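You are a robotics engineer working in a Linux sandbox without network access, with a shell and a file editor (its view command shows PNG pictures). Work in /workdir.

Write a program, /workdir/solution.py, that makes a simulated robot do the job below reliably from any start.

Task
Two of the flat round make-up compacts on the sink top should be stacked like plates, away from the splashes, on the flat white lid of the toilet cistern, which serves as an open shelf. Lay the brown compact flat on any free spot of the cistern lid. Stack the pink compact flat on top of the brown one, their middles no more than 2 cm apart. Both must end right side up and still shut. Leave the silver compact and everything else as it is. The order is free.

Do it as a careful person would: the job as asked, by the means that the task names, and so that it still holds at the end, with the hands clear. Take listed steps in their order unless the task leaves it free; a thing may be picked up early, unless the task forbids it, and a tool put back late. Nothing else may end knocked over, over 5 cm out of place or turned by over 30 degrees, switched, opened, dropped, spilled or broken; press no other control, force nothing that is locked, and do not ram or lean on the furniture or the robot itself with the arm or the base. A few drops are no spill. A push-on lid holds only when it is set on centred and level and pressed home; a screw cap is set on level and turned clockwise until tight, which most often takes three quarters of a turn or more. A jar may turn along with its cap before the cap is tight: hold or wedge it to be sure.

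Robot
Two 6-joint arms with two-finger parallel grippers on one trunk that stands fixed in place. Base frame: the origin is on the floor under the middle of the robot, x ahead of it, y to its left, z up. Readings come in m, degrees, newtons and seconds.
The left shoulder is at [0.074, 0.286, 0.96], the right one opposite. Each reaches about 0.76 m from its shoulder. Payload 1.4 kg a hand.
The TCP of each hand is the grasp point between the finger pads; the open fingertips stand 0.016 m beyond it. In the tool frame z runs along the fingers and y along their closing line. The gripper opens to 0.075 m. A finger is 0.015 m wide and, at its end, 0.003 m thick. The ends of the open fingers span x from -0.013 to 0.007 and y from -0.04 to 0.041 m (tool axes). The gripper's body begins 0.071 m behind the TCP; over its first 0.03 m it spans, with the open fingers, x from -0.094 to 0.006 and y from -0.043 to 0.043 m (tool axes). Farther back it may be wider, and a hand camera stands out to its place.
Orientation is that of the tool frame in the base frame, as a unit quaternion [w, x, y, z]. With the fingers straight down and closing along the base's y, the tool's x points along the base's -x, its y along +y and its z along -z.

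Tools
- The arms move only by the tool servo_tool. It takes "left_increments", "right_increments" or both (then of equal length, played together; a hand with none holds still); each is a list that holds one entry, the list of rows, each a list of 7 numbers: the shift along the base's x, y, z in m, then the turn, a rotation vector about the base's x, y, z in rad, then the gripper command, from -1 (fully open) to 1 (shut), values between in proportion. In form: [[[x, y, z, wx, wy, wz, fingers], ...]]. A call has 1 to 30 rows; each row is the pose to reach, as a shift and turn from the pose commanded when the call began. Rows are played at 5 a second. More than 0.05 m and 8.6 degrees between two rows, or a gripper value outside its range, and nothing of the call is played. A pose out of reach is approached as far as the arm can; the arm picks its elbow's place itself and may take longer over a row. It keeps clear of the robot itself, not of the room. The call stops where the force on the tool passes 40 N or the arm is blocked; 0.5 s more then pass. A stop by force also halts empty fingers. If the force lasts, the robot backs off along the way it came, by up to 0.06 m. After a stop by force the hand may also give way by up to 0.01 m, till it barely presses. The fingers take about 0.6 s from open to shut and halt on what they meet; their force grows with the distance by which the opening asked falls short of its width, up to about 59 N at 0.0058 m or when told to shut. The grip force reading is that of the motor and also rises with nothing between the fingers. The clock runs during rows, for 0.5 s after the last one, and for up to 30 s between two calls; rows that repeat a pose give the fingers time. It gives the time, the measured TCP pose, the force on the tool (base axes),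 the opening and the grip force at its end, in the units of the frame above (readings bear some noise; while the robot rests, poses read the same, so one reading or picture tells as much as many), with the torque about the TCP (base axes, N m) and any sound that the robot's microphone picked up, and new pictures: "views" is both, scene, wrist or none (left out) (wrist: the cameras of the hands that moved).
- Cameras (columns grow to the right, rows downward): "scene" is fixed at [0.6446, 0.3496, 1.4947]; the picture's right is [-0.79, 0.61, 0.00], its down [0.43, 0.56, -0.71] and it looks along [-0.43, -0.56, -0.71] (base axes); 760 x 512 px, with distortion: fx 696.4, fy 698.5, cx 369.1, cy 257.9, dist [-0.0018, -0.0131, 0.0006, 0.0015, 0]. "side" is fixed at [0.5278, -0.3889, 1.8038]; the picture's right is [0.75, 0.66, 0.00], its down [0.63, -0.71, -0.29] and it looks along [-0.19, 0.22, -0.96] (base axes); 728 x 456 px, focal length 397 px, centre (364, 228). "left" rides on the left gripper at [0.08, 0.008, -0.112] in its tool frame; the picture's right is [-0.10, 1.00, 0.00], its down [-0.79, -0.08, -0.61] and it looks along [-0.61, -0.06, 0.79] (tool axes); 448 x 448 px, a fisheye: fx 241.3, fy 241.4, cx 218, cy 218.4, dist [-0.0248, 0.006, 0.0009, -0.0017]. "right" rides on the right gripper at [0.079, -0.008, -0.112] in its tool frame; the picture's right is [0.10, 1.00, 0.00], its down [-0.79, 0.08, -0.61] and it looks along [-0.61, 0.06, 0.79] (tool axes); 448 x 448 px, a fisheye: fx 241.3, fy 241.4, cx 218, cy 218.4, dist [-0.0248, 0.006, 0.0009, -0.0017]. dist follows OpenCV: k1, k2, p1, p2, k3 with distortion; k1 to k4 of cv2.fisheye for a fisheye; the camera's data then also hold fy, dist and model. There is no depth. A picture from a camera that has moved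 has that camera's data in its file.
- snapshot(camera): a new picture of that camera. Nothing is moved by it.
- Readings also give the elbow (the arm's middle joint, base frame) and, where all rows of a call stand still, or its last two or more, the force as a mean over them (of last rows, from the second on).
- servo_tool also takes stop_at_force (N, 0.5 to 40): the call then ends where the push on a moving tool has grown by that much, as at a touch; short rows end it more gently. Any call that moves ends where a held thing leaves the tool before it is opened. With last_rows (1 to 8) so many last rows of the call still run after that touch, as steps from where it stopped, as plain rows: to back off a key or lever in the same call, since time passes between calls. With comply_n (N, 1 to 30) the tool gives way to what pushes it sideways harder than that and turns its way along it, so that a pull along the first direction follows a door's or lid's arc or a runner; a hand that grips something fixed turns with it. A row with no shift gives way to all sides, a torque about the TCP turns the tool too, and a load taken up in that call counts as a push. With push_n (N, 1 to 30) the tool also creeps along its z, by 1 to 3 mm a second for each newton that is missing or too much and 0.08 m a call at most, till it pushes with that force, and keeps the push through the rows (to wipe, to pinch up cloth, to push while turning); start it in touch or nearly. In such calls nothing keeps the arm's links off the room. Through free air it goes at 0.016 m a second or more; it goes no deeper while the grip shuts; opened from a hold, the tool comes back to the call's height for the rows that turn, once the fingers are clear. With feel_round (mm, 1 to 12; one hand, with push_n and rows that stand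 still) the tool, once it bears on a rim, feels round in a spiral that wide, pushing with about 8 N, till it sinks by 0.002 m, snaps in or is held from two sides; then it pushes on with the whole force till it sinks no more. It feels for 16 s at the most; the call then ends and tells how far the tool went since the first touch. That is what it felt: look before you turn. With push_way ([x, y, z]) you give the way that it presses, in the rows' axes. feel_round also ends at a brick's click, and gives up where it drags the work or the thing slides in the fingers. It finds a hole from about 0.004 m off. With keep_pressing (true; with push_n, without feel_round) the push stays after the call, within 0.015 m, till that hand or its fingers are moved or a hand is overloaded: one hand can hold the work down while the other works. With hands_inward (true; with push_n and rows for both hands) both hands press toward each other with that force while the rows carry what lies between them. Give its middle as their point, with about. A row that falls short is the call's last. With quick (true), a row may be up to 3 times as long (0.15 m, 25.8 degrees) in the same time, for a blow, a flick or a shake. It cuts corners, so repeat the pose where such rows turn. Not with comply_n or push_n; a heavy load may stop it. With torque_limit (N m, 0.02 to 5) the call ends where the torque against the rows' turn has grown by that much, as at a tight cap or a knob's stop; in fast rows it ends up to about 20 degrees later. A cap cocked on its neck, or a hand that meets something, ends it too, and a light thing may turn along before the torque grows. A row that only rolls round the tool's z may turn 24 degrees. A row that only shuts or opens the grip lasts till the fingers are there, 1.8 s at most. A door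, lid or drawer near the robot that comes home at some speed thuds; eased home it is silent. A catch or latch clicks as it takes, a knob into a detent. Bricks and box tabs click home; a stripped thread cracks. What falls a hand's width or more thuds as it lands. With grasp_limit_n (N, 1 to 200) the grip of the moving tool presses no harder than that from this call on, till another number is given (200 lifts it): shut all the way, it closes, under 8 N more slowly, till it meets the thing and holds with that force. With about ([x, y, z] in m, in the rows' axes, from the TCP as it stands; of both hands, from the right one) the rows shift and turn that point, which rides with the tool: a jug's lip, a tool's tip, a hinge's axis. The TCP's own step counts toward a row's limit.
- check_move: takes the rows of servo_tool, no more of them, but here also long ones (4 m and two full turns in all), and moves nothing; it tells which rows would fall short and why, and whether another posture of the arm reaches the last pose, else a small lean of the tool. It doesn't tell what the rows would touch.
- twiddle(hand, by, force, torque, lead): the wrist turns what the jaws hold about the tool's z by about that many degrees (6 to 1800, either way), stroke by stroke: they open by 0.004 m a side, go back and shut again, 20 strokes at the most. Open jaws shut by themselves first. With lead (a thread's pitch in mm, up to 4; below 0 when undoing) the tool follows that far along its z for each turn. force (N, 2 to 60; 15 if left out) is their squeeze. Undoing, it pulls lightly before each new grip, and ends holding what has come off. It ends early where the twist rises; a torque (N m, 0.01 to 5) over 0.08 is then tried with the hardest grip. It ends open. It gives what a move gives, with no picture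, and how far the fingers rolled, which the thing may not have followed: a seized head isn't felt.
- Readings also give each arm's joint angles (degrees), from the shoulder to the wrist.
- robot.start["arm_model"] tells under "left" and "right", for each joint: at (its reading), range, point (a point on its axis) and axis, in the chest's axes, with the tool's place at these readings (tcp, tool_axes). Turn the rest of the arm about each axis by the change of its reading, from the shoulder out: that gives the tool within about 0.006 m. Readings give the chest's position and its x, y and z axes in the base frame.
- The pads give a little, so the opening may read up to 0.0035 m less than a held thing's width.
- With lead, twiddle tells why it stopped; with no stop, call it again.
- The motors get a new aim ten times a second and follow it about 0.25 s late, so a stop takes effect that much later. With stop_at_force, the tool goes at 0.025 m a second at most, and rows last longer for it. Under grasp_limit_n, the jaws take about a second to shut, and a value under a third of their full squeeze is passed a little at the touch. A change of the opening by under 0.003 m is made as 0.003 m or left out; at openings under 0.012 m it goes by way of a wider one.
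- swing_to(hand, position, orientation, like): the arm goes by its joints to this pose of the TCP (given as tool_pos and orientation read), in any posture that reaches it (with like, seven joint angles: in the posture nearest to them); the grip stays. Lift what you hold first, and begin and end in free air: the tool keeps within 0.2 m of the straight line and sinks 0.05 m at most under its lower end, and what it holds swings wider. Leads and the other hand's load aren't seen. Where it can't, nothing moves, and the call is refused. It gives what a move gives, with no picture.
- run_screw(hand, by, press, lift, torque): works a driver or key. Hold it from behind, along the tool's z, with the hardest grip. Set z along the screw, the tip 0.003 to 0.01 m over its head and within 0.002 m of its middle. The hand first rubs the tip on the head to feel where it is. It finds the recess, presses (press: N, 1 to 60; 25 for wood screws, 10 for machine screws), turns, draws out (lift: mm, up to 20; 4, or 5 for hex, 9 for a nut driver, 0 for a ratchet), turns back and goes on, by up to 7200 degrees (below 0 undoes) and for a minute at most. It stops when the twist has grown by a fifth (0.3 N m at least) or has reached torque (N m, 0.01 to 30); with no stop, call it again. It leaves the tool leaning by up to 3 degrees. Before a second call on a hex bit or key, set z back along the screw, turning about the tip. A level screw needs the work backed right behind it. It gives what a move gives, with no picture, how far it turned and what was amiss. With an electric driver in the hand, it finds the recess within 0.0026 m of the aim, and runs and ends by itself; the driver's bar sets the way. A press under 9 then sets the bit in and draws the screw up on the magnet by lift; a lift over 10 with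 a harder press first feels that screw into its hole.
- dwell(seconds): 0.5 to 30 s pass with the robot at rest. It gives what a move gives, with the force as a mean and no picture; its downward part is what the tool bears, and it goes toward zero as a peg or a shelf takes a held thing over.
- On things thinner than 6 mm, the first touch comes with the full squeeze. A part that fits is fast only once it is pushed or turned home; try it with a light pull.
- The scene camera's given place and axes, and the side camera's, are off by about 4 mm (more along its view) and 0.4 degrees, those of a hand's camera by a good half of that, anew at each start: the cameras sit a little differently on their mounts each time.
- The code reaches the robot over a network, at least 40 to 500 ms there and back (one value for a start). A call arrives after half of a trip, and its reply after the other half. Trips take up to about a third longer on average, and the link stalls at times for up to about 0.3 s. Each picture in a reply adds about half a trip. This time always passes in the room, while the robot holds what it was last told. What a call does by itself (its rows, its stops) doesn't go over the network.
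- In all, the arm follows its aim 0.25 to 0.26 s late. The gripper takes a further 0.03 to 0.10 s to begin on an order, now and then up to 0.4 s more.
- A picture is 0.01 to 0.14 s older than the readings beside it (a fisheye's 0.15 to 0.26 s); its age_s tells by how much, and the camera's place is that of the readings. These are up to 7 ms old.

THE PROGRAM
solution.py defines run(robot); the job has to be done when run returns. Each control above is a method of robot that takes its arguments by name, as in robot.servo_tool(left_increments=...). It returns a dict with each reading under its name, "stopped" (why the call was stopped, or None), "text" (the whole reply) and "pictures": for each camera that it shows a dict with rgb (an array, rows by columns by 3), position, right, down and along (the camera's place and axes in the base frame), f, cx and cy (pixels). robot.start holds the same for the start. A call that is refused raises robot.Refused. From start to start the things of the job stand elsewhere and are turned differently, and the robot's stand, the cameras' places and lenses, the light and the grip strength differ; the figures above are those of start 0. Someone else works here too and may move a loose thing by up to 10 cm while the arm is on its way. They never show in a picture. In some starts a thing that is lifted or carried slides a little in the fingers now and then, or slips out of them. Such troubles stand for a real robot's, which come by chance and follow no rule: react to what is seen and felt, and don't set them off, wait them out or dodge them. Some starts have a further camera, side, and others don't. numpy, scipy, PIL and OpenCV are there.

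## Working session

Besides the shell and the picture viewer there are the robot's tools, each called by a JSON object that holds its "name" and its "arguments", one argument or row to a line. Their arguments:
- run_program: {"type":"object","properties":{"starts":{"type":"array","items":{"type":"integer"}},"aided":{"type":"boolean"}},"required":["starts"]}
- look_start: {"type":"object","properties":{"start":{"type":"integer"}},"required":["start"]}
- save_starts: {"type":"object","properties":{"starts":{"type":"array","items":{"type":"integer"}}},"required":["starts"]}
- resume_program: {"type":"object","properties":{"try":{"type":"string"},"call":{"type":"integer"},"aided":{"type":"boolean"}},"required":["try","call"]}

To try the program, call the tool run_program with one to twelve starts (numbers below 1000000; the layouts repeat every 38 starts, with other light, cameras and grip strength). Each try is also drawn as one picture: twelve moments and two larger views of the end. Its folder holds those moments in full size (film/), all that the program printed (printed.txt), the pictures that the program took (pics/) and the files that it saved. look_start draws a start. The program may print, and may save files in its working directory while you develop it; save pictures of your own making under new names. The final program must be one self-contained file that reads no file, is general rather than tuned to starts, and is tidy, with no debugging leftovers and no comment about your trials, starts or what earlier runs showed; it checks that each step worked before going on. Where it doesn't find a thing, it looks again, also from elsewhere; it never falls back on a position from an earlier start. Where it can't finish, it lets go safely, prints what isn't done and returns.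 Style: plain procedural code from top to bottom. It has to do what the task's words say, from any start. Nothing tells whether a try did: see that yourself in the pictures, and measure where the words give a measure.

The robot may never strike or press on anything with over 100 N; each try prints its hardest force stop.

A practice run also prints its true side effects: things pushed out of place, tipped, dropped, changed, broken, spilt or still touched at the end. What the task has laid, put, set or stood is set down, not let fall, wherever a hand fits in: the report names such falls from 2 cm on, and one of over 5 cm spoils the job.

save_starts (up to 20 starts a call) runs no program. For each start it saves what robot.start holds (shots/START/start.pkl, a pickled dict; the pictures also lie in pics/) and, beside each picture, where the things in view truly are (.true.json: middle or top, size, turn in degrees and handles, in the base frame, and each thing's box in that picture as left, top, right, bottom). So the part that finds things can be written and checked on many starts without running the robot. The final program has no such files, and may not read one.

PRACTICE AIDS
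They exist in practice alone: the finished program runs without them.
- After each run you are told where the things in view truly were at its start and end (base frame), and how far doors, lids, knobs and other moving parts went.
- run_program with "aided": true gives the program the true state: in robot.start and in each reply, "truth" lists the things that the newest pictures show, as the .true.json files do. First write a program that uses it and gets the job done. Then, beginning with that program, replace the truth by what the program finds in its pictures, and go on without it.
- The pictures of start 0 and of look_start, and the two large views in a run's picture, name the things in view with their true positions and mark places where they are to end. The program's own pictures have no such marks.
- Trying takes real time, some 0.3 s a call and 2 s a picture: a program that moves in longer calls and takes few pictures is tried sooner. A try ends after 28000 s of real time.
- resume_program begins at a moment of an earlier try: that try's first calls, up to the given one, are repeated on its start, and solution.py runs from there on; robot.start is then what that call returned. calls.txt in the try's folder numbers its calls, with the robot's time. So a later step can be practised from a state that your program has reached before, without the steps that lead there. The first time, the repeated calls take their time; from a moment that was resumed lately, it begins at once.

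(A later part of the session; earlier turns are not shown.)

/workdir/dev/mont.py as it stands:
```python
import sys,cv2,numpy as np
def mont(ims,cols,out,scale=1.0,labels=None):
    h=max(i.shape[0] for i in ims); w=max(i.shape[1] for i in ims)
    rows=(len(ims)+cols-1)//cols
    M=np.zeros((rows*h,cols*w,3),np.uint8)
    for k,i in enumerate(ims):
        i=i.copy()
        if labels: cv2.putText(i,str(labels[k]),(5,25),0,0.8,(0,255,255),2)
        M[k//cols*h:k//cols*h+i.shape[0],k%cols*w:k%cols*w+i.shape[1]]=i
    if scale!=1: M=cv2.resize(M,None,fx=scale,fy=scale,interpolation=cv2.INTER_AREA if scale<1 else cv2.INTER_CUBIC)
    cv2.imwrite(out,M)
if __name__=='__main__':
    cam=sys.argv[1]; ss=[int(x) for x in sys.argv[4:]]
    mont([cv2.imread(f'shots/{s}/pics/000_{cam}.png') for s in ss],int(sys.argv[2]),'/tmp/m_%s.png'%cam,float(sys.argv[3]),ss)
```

View /tmp/m_scene.png

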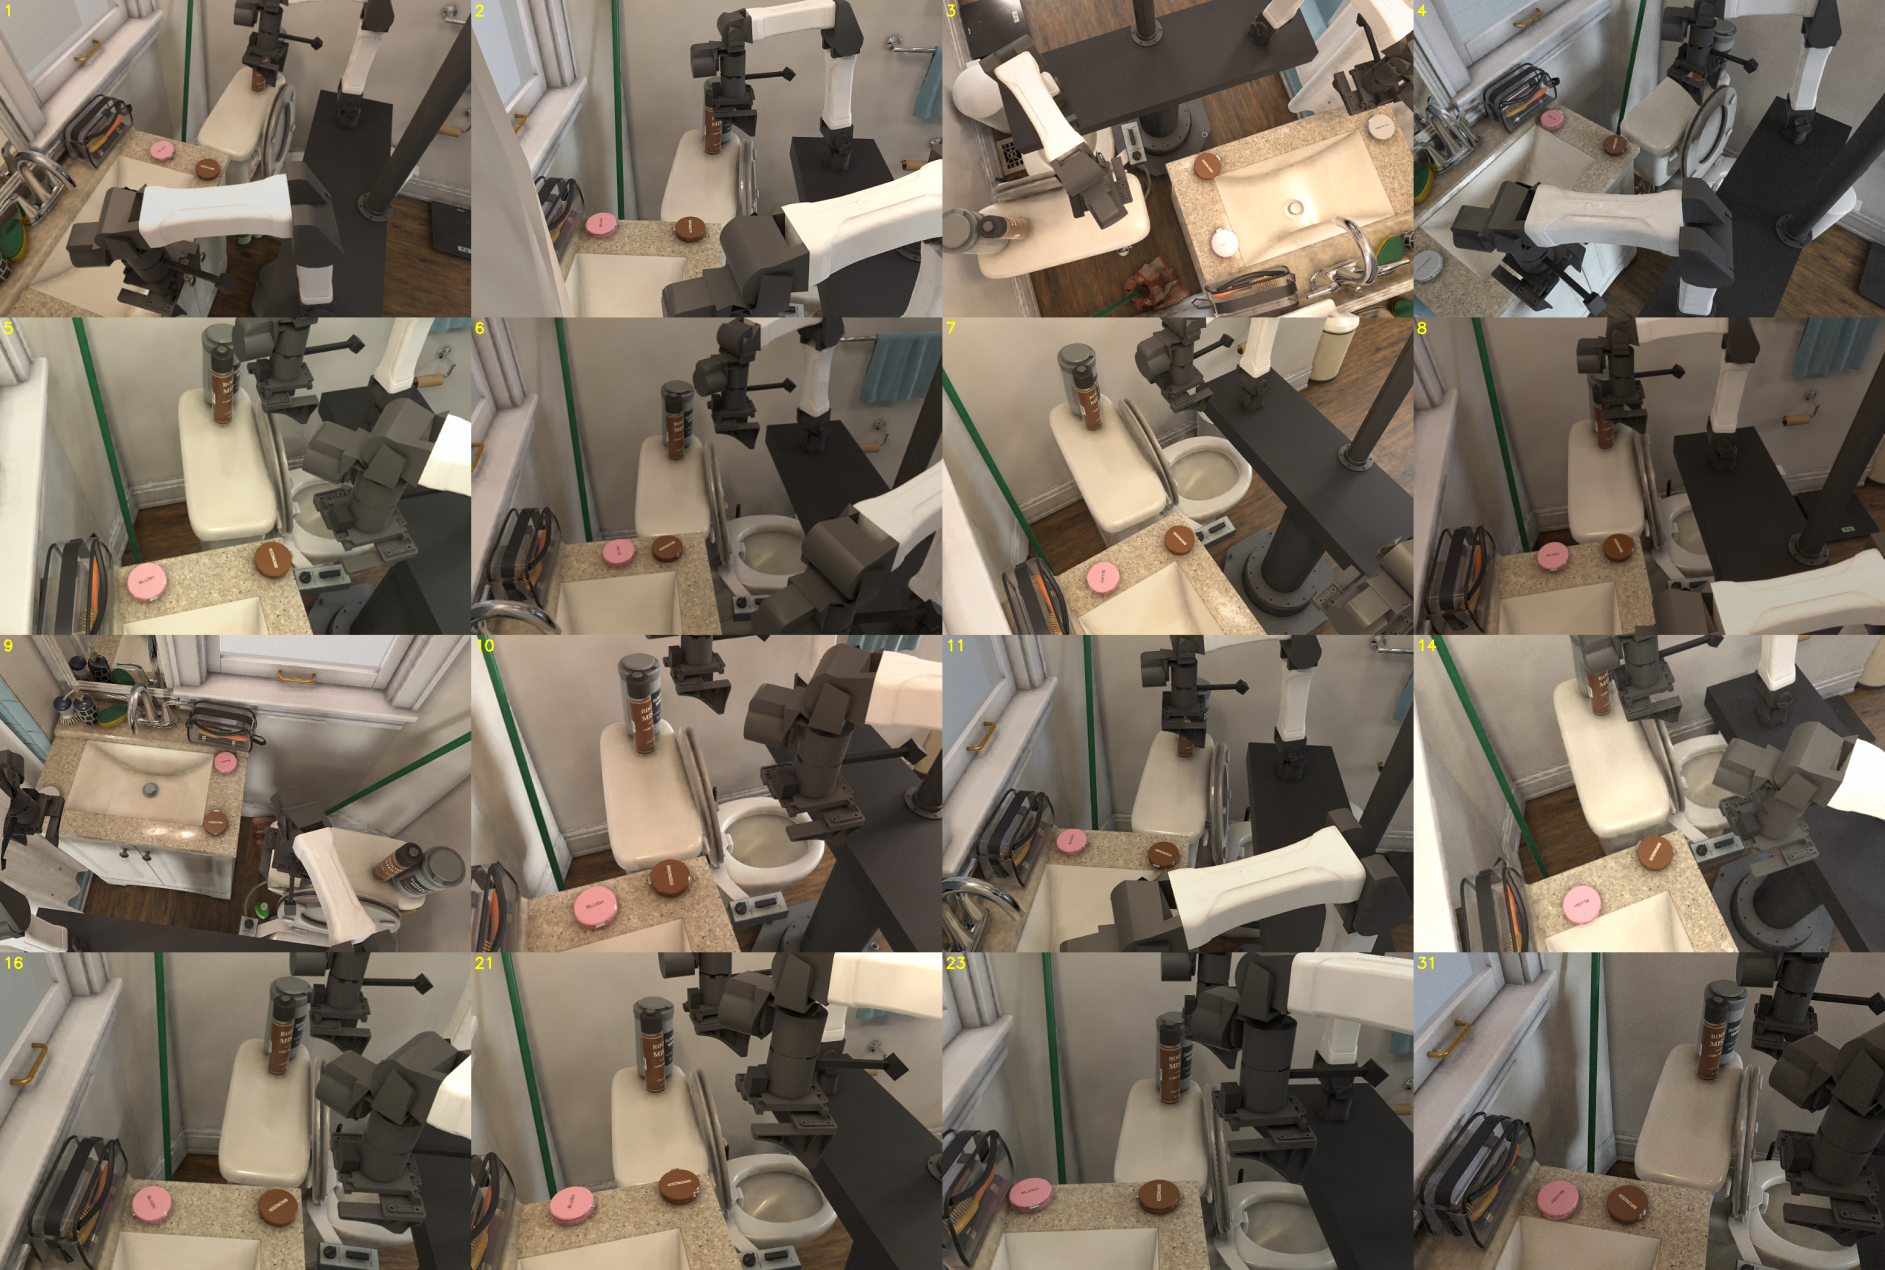

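View /tmp/m_right.png

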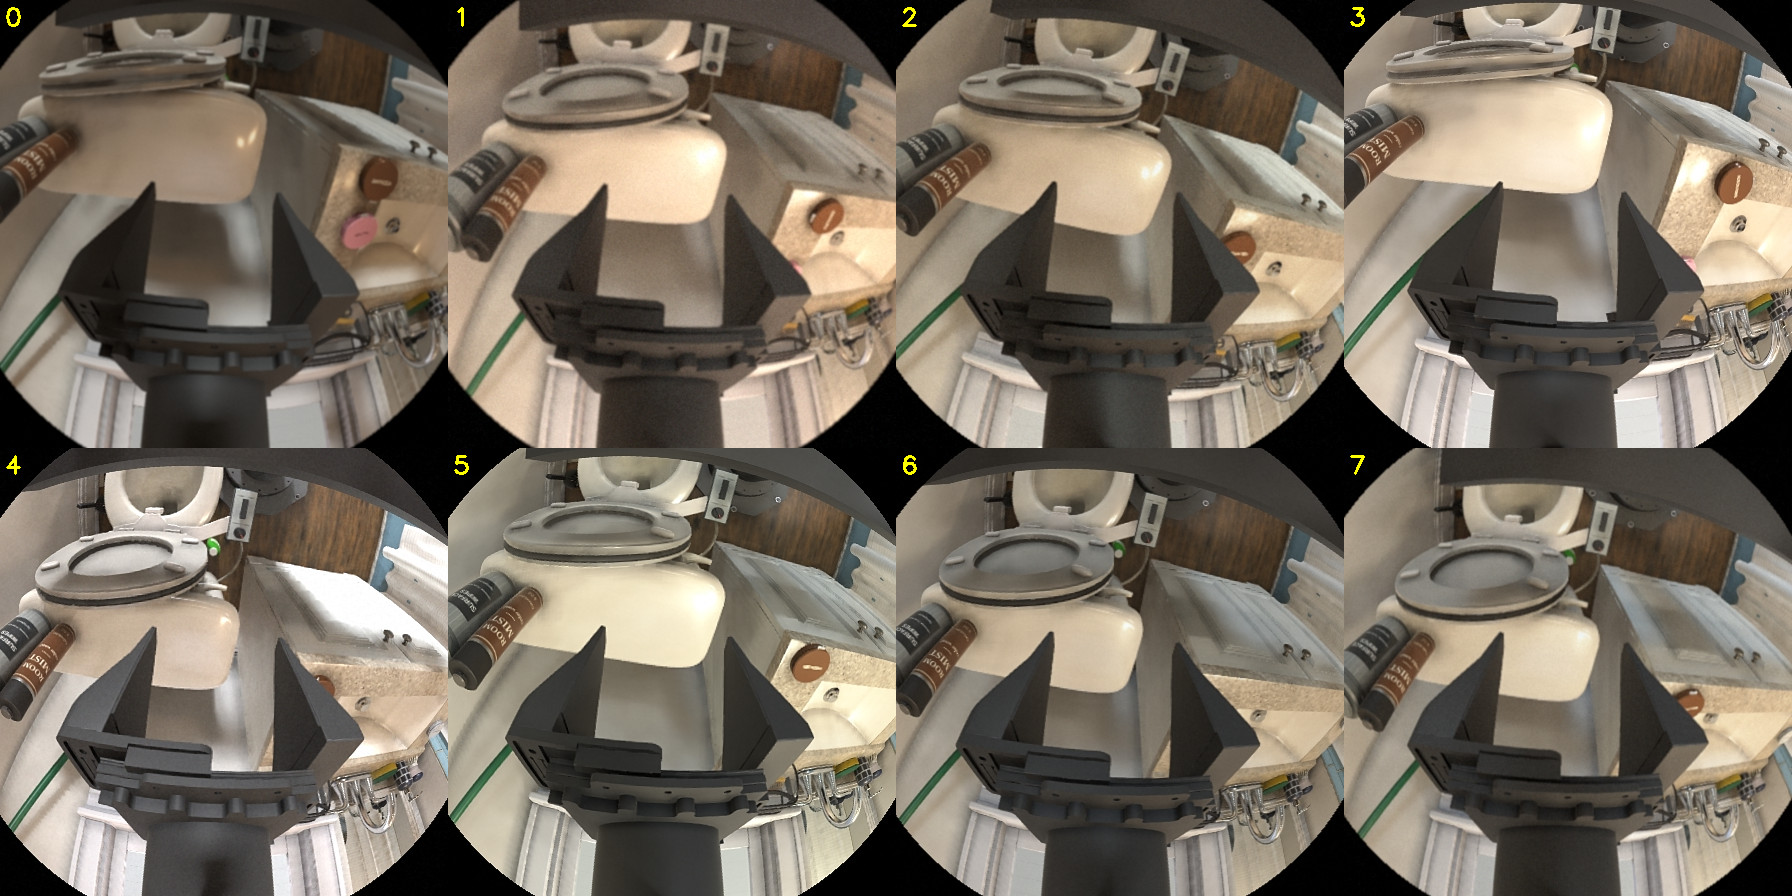

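View /tmp/m_side.png

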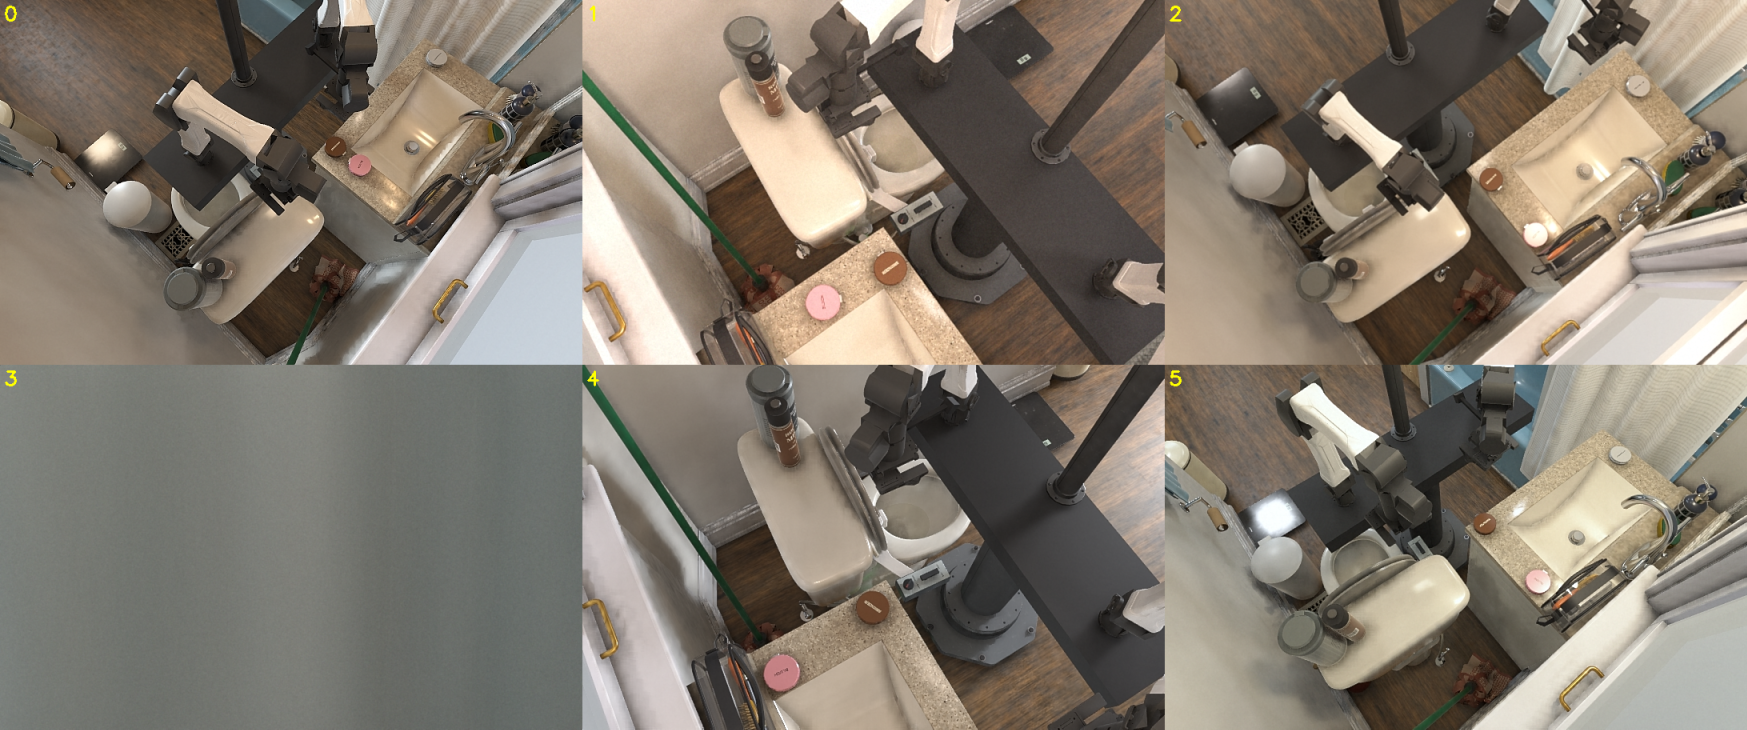

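```bash
cd /workdir; cat > dev/lib.py <<'E'
import pickle,json,glob,os,numpy as np,cv2
from scipy.spatial.transform import Rotation as Rot
def load(s): return pickle.load(open(f'/workdir/shots/{s}/start.pkl','rb'))
def truth(s):
    th={}
    for f in glob.glob(f'/workdir/shots/{s}/pics/*.true.json'):
        for t in json.load(open(f))['things']:
            th[t['name']+('_top' if 'top' in t else '')]=t
    return th
def project(c,P):
    P=np.atleast_2d(np.asarray(P,float))-np.array(c['position'])
    x,y,z=P@np.array(c['right']),P@np.array(c['down']),P@np.array(c['along'])
    fy=c.get('fy',c['f'])
    if c.get('model')=='fisheye':
        r=np.hypot(x,y)+1e-12; t=np.arctan2(r,z); k=c['dist']
        td=t*(1+k[0]*t**2+k[1]*t**4+k[2]*t**6+k[3]*t**8)
        u,v=x/r*td,y/r*td
    else:
        u,v=x/z,y/z
        if 'dist' in c:
            k1,k2,p1,p2,k3=c['dist']; r2=u*u+v*v; g=1+k1*r2+k2*r2**2+k3*r2**3
            u,v=u*g+2*p1*u*v+p2*(r2+2*u*u),v*g+p1*(r2+2*v*v)+2*p2*u*v
    return np.stack([c['f']*u+c['cx'],fy*v+c['cy']],1)
E
cat > dev/t1.py <<'E'
import sys; sys.path.insert(0,'dev')
from lib import *
from mont import mont
ims=[];lab=[]
for s in range(38):
    th=truth(s); d=load(s)
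    b=np.array(th['bronzer compact']['centre']);p=np.array(th['blush compact']['centre']);c=np.array(th['cistern lid_top']['top'])
    f=lambda q,y:(np.hypot(q[0]-.06,q[1]-y))
    off=c[:2]-[0.374,-0.401]
    print(s,'brown R %.3f L %.3f | pink R %.3f L %.3f'%(f(b,-.3),f(b,.3),f(p,-.3),f(p,.3)),'room brown',(b[:2]-off).round(3),'pink',(p[:2]-off).round(3), th['bronzer compact']['yaw'],th['blush compact']['yaw'],off.round(2))
    if s in (0,5,10,14,21,23,27,31,32,34):
        for q,n in((b,'bronzer'),(p,'blush')):
            cam=d['pictures']['scene']; u=project(cam,q+[0,0,.01])[0].astype(int)
            im=cv2.copyMakeBorder(cam['rgb'],60,60,60,60,0)[u[1]+12:u[1]+108,u[0]+12:u[0]+108,::-1]
            ims.append(cv2.resize(im,None,fx=4,fy=4,interpolation=cv2.INTER_CUBIC)); lab.append(f"{s} {th[n+' compact']['yaw']}")
mont(ims,5,'/tmp/a.png',1,lab)
E
python3 dev/t1.py
```

```text
0 brown R 0.428 L 0.417 | pink R 0.503 L 0.489 room brown [0.357 0.008] pink [0.455 0.011] 89.0 -76.0 [0. 0.]
1 brown R 0.475 L 0.453 | pink R 0.587 L 0.592 room brown [0.364 0.017] pink [ 0.517 -0.005] 1.0 -113.0 [0.05 0.  ]
2 brown R 0.468 L 0.508 | pink R 0.648 L 0.679 room brown [ 0.394 -0.033] pink [ 0.601 -0.035] 95.0 -81.0 [0.05 0.  ]
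3 brown R 0.453 L 0.405 | pink R 0.595 L 0.584 room brown [0.366 0.034] pink [0.567 0.011] -161.0 -83.0 [0. 0.]
4 brown R 0.532 L 0.501 | pink R 0.734 L 0.689 room brown [ 0.38  -0.024] pink [0.603 0.003] -65.0 -6.0 [0.1  0.05]
5 brown R 0.446 L 0.469 | pink R 0.644 L 0.664 room brown [ 0.355 -0.017] pink [ 0.591 -0.022] -89.0 -167.0 [0.05 0.  ]
6 brown R 0.562 L 0.523 | pink R 0.651 L 0.619 room brown [ 0.411 -0.015] pink [ 0.519 -0.016] 29.0 -82.0 [0.1  0.05]
7 brown R 0.480 L 0.531 | pink R 0.645 L 0.693 room brown [0.365 0.007] pink [ 0.556 -0.004] -80.0 56.0 [ 0.1  -0.05]
8 brown R 0.382 L 0.498 | pink R 0.511 L 0.604 room brown [ 0.376 -0.035] pink [ 0.524 -0.037] -74.0 -180.0 [ 0.   -0.05]
9 brown R 0.499 L 0.495 | pink R 0.670 L 0.670 room brown [0.406 0.003] pink [0.609 0.   ] 94.0 110.0 [0.05 0.  ]
10 brown R 0.541 L 0.521 | pink R 0.663 L 0.629 room brown [ 0.398 -0.032] pink [ 0.531 -0.013] 84.0 -175.0 [0.1  0.05]
11 brown R 0.441 L 0.434 | pink R 0.605 L 0.622 room brown [0.378 0.005] pink [ 0.595 -0.017] 158.0 -91.0 [0. 0.]
12 brown R 0.486 L 0.492 | pink R 0.564 L 0.594 room brown [ 0.396 -0.005] pink [ 0.505 -0.029] -52.0 -100.0 [0.05 0.  ]
13 brown R 0.464 L 0.459 | pink R 0.607 L 0.601 room brown [0.361 0.004] pink [0.534 0.006] 170.0 -150.0 [0.05 0.  ]
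14 brown R 0.440 L 0.542 | pink R 0.607 L 0.644 room brown [ 0.393 -0.033] pink [0.558 0.011] 40.0 2.0 [ 0.05 -0.05]
15 brown R 0.439 L 0.475 | pink R 0.588 L 0.598 room brown [ 0.404 -0.027] pink [ 0.571 -0.01 ] -157.0 -136.0 [0. 0.]
16 brown R 0.456 L 0.477 | pink R 0.652 L 0.659 room brown [ 0.367 -0.017] pink [ 0.593 -0.008] 38.0 123.0 [0.05 0.  ]
17 brown R 0.440 L 0.516 | pink R 0.577 L 0.623 room brown [ 0.379 -0.01 ] pink [0.528 0.004] 125.0 -94.0 [ 0.05 -0.05]
18 brown R 0.487 L 0.512 | pink R 0.671 L 0.673 room brown [ 0.409 -0.021] pink [ 0.611 -0.002] 65.0 -73.0 [0.05 0.  ]
19 brown R 0.444 L 0.488 | pink R 0.545 L 0.530 room brown [ 0.416 -0.034] pink [0.506 0.014] -87.0 175.0 [0. 0.]
20 brown R 0.498 L 0.507 | pink R 0.594 L 0.627 room brown [ 0.463 -0.008] pink [ 0.591 -0.034] -115.0 -107.0 [0. 0.]
21 brown R 0.429 L 0.535 | pink R 0.590 L 0.672 room brown [ 0.381 -0.035] pink [ 0.56  -0.036] 1.0 -105.0 [ 0.05 -0.05]
22 brown R 0.531 L 0.480 | pink R 0.728 L 0.687 room brown [ 0.365 -0.007] pink [ 0.599 -0.002] -8.0 -68.0 [0.1  0.05]
23 brown R 0.448 L 0.530 | pink R 0.641 L 0.712 room brown [ 0.393 -0.017] pink [ 0.612 -0.031] 87.0 -158.0 [ 0.05 -0.05]
24 brown R 0.409 L 0.431 | pink R 0.568 L 0.620 room brown [0.354 0.035] pink [ 0.571 -0.001] -77.0 84.0 [ 0.   -0.05]
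25 brown R 0.440 L 0.483 | pink R 0.536 L 0.570 room brown [ 0.36  -0.033] pink [ 0.474 -0.031] 174.0 -47.0 [0.05 0.  ]
26 brown R 0.474 L 0.453 | pink R 0.624 L 0.655 room brown [0.363 0.016] pink [ 0.574 -0.033] 12.0 -28.0 [0.05 0.  ]
27 brown R 0.451 L 0.525 | pink R 0.589 L 0.636 room brown [ 0.392 -0.01 ] pink [0.542 0.002] -38.0 -106.0 [ 0.05 -0.05]
28 brown R 0.514 L 0.540 | pink R 0.608 L 0.610 room brown [ 0.493 -0.023] pink [ 0.59  -0.002] 1.0 175.0 [0. 0.]
29 brown R 0.562 L 0.555 | pink R 0.646 L 0.666 room brown [0.431 0.006] pink [ 0.543 -0.022] -112.0 99.0 [0.1 0. ]
30 brown R 0.455 L 0.451 | pink R 0.567 L 0.586 room brown [0.399 0.003] pink [ 0.552 -0.018] -110.0 38.0 [0. 0.]
31 brown R 0.582 L 0.588 | pink R 0.693 L 0.687 room brown [ 0.462 -0.006] pink [0.581 0.007] -33.0 66.0 [0.1 0. ]
32 brown R 0.435 L 0.528 | pink R 0.577 L 0.618 room brown [ 0.432 -0.025] pink [0.576 0.009] -98.0 -147.0 [ 0.   -0.05]
33 brown R 0.527 L 0.559 | pink R 0.631 L 0.658 room brown [ 0.462 -0.029] pink [ 0.58  -0.029] 82.0 22.0 [0.05 0.  ]
34 brown R 0.521 L 0.546 | pink R 0.625 L 0.637 room brown [ 0.451 -0.022] pink [ 0.565 -0.012] -165.0 -129.0 [0.05 0.  ]
35 brown R 0.426 L 0.459 | pink R 0.523 L 0.536 room brown [ 0.385 -0.024] pink [ 0.496 -0.012] -76.0 -87.0 [0. 0.]
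36 brown R 0.429 L 0.439 | pink R 0.587 L 0.593 room brown [ 0.374 -0.007] pink [ 0.568 -0.005] 38.0 8.0 [0. 0.]
37 brown R 0.484 L 0.483 | pink R 0.588 L 0.594 room brown [0.439 0.001] pink [ 0.569 -0.006] -31.0 31.0 [0. 0.]
```

View /tmp/a.png

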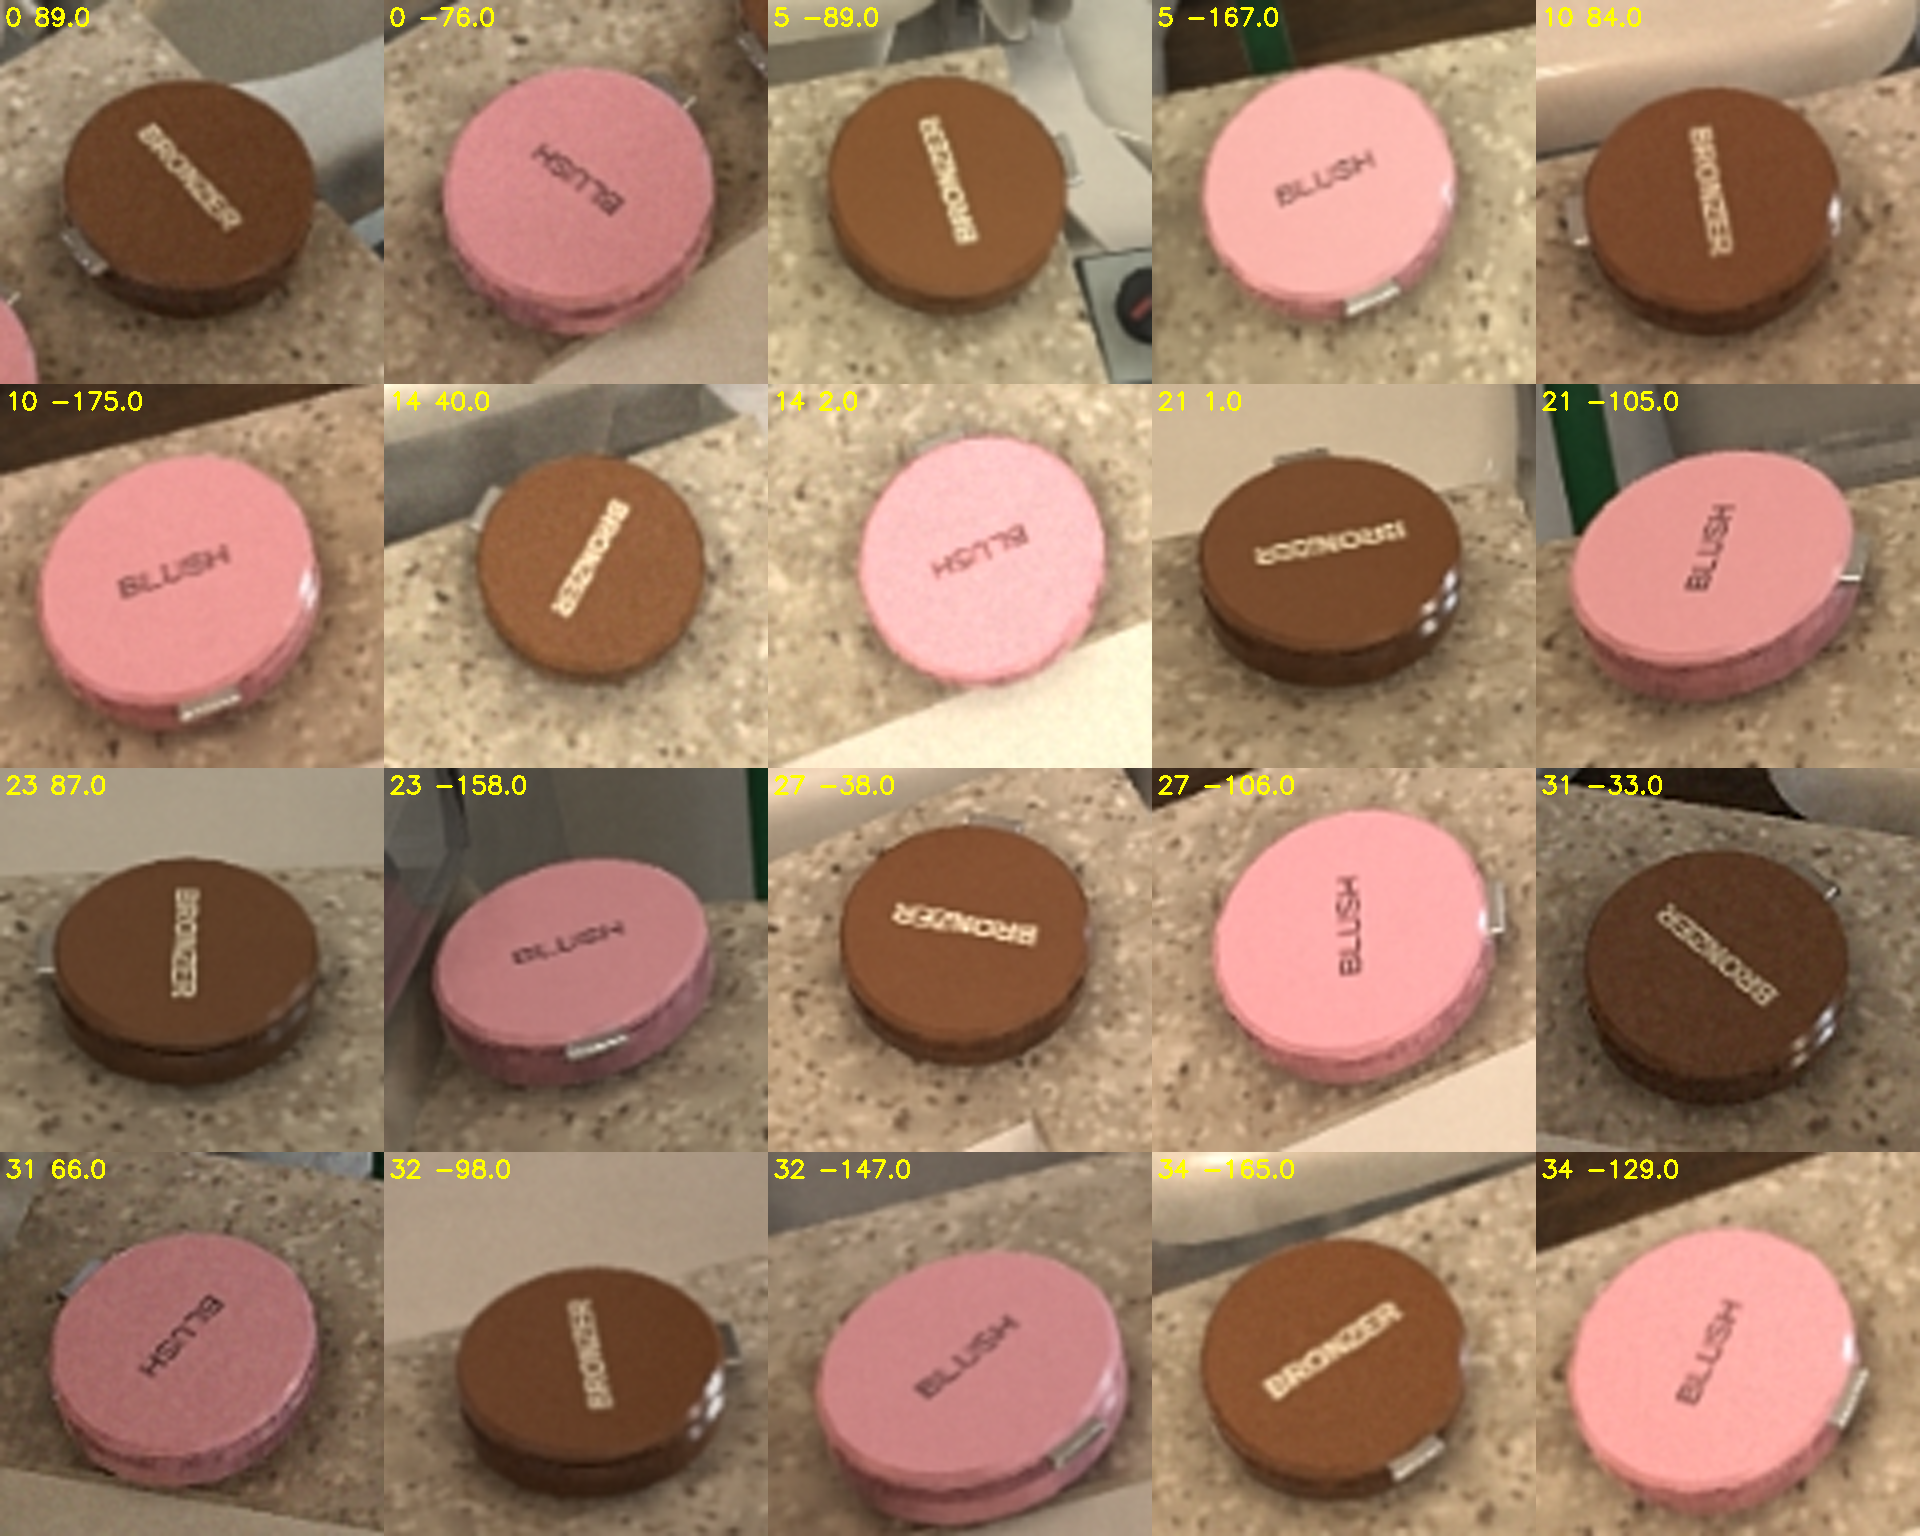

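```bash
cd /workdir; cat > dev/t2.py <<'E'
import sys; sys.path.insert(0,'dev')
from lib import *
from mont import mont
def ortho(cam,z,x0,x1,y0,y1,res,off=(0,0)):
    xs=np.arange(x1,x0,-res); ys=np.arange(y1,y0,-res)
    X,Y=np.meshgrid(xs,ys,indexing='ij')
    uv=project(cam,np.stack([X.ravel()+off[0],Y.ravel()+off[1],np.full(X.size,z)],1)).astype(np.float32).reshape(*X.shape,2)
    im=cv2.remap(cam['rgb'],uv[...,0],uv[...,1],cv2.INTER_CUBIC)[...,::-1].copy()
    for x in np.arange(np.ceil(x0*10)/10,x1,.1):
        r=int((x1-x)/res); cv2.line(im,(0,r),(im.shape[1],r),(255,0,0),1); cv2.putText(im,'%.1f'%x,(2,r-2),0,.5,(0,255,255),1)
    for y in np.arange(np.ceil(y0*10)/10,y1,.1):
        r=int((y1-y)/res); cv2.line(im,(r,0),(r,im.shape[0]),(255,0,0),1); cv2.putText(im,'%.1f'%y,(r+2,im.shape[0]-4),0,.5,(0,255,255),1)
    return im
if __name__=='__main__':
    ims=[]
    for s,c,z in((3,'scene',.844),(9,'scene',.844),(3,'scene',.745),(5,'side',.745)):
        th=truth(s); d=load(s); off=np.array(th['cistern lid_top']['top'][:2])-[0.374,-0.401]
        if z>.8: ims.append(ortho(d['pictures'][c],z,.25,.85,-.25,.62,.001,off))
        else: ims.append(ortho(d['pictures'][c],z,.1,.7,-.75,.12,.001,off))
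    mont(ims,2,'/tmp/a.png')
E
python3 dev/t2.py
```

```text
(no output)
```

View /tmp/a.png

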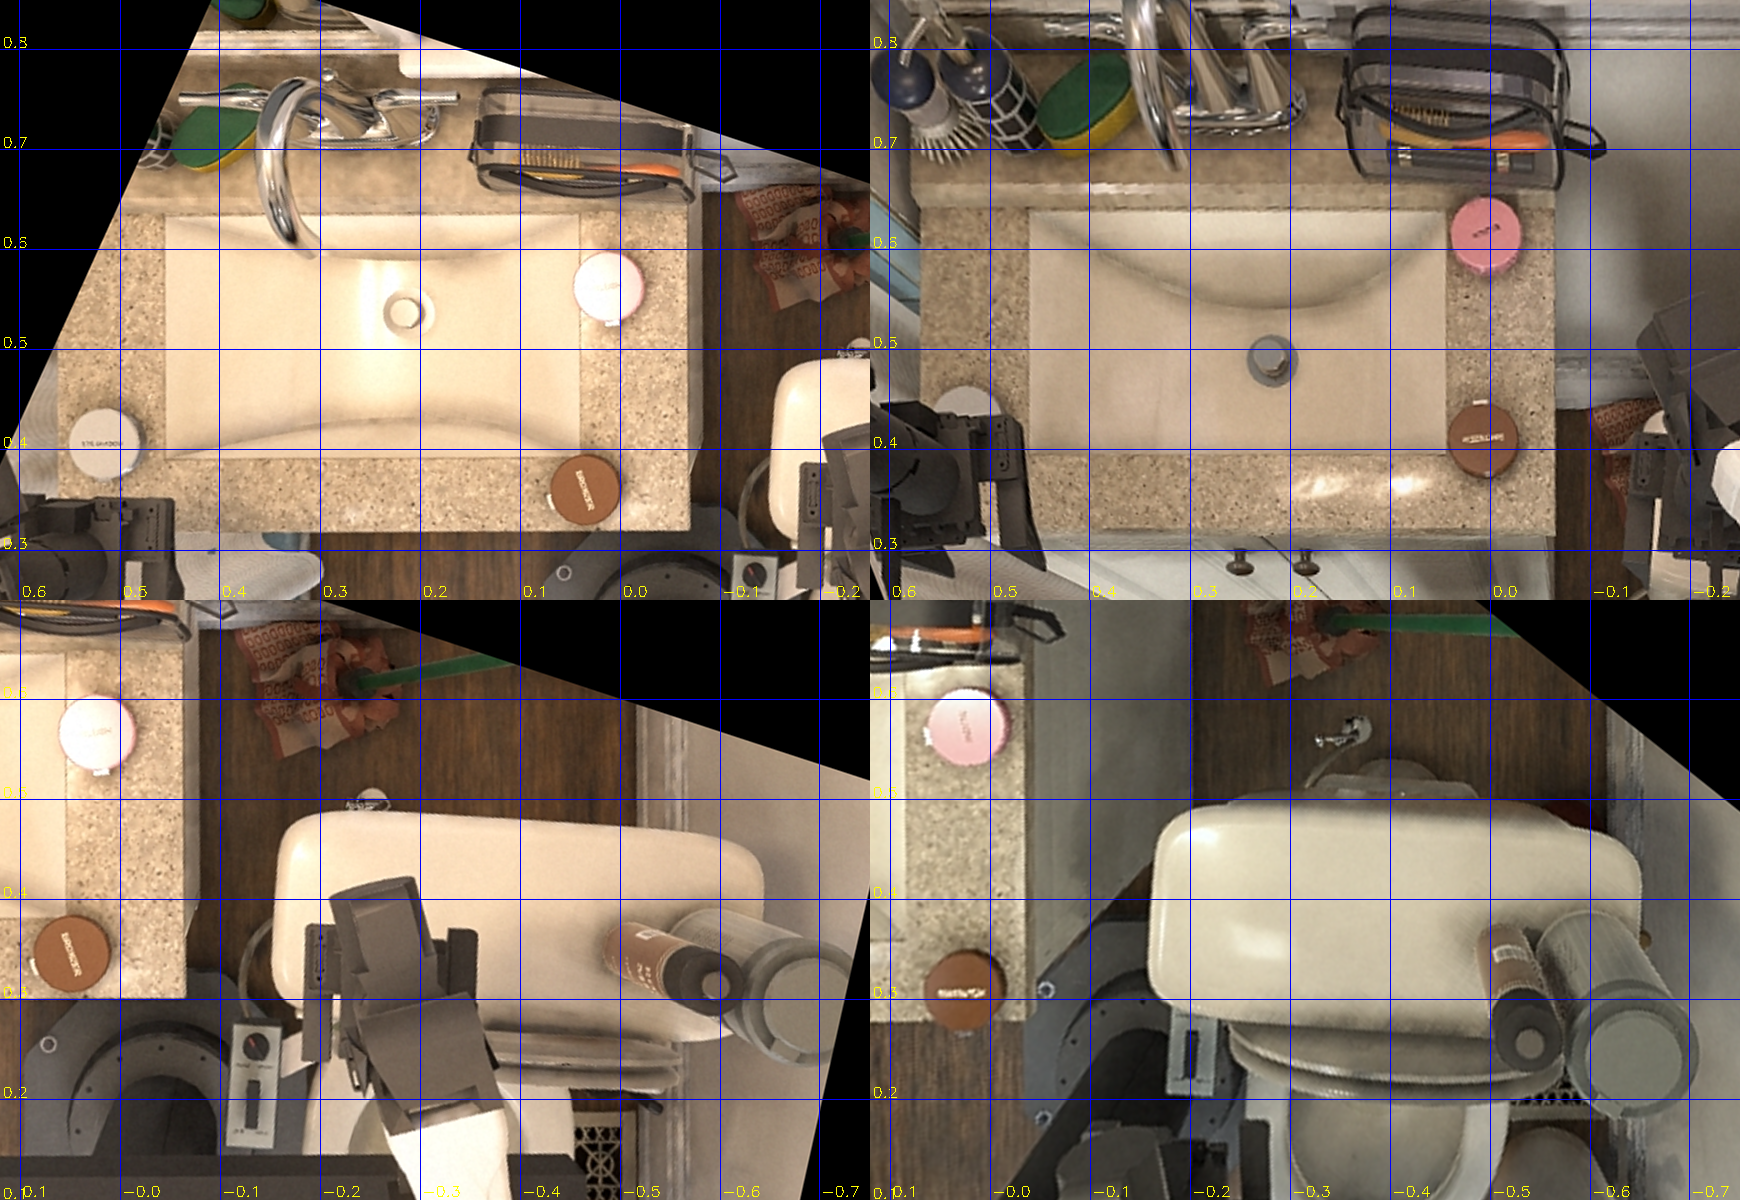

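```bash
cd /workdir
cat > dev/probe_base.py <<'E'
import numpy as np, pickle, time
from scipy.spatial.transform import Rotation as Rot
LOG=[]
S={}
def tool_rot(yaw,tilt):
    a=np.array([np.cos(yaw),np.sin(yaw),0]); up=np.array([0,0,1.])
    z=np.sin(tilt)*a-np.cos(tilt)*up; y=np.cross(up,a)
    return np.stack([np.cross(y,z),y,z],1)
def pose(r,h):
    q=r[h+'_orientation']; return np.array(r[h+'_tool_pos']),Rot.from_quat([q[1],q[2],q[3],q[0]]).as_matrix()
def note(r,tag):
    S['r']=r; LOG.append((tag,r))
    return r
def show(tag,h='right'):
    r=S['r']; p,R=pose(r,h)
    print(tag,'t',r['t'],'p',p.round(4),'tilt %.2f yaw %.2f roll %.2f'%(np.degrees(np.arctan2(-R[2,0],-R[2,2])),np.degrees(np.arctan2(-R[0,1],R[1,1])),np.degrees(np.arcsin(R[2,1]))),'F',r[h+'_contact_force'],'w',r[h+'_width'],r[h+'_finger_force'],'stop',r['stopped'])
def shift(robot,h,d,w=(0,0,0),g=-1,step=.03,hold=0,tag='',**kw):
    d=np.array(d,float);w=np.array(w,float)
    n=int(max(1,np.ceil(np.linalg.norm(d)/step),np.ceil(np.linalg.norm(w)/np.radians(6))))
    rows=[[*(d*k/n),*(w*k/n),g] for k in range(1,n+1)]; rows+= [rows[-1]]*hold
    rows=[[float(x) for x in r] for r in rows]
    note(robot.servo_tool(**{h+'_increments':[rows]},**kw),tag); show(tag,h)
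    return S['r']
def goto(robot,h,p,R,**kw):
    p0,R0=pose(S['r'],h)
    return shift(robot,h,np.array(p)-p0,Rot.from_matrix(R@R0.T).as_rotvec(),**kw)
def thing(r,name):
    return [t for t in r['truth'] if t['name']==name and 'centre' in t][0]
def save():
    pickle.dump(LOG,open('log.pkl','wb'))
E
cp dev/probe_base.py solution.py; cat >> solution.py <<'E'
def run(robot):
    note(robot.start,'start')
    print(type(robot.start['truth']), str(robot.start['truth'])[:300])
    try:
        tr=robot.start['truth']
        if isinstance(tr,dict): robot.start['truth']=tr['things']
        b=np.array(thing(robot.start,'bronzer compact')['centre'])
        p,R=pose(S['r'],'left')
        goto(robot,'left',[.27,.30,1.03],R,tag='left away')
        yaw=np.radians(30); a=np.array([np.cos(yaw),np.sin(yaw),0]); R=tool_rot(yaw,np.radians(30))
        t=np.array([b[0],b[1],.844+.018])
        goto(robot,'right',t-.04*a+[0,0,.10],R,tag='hover',views='both')
        print(S['r']['text'])
        goto(robot,'right',t-.04*a+[0,0,.10],R,tag='hover2',views='wrist')
        goto(robot,'right',t-.02*a+[0,0,.04],R,tag='hover3',views='both')
        goto(robot,'right',t-.02*a+[0,0,.04],R,tag='hover4',views='wrist')
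        for ax in range(3):
            for s in (1,1,1,1,1,1,-1,-1,-1,-1,-1,-1):
                d=np.zeros(3); d[ax]=s*.002
                shift(robot,'right',d,tag=f'step {ax} {s}')
        shift(robot,'right',[0,0,0],g=1,hold=4,tag='shut',views='wrist')
        shift(robot,'right',[0,0,0],g=0,hold=4,tag='half',views='wrist')
        shift(robot,'right',[0,0,0],g=-1,hold=4,tag='open',views='wrist')
        print(robot.check_move(right_increments=[[[0.4,0.1,0,0,0,0,-1]]]))
        print(robot.snapshot(camera='side').keys())
    finally:
        save()
E
```

```text
(no output)
```

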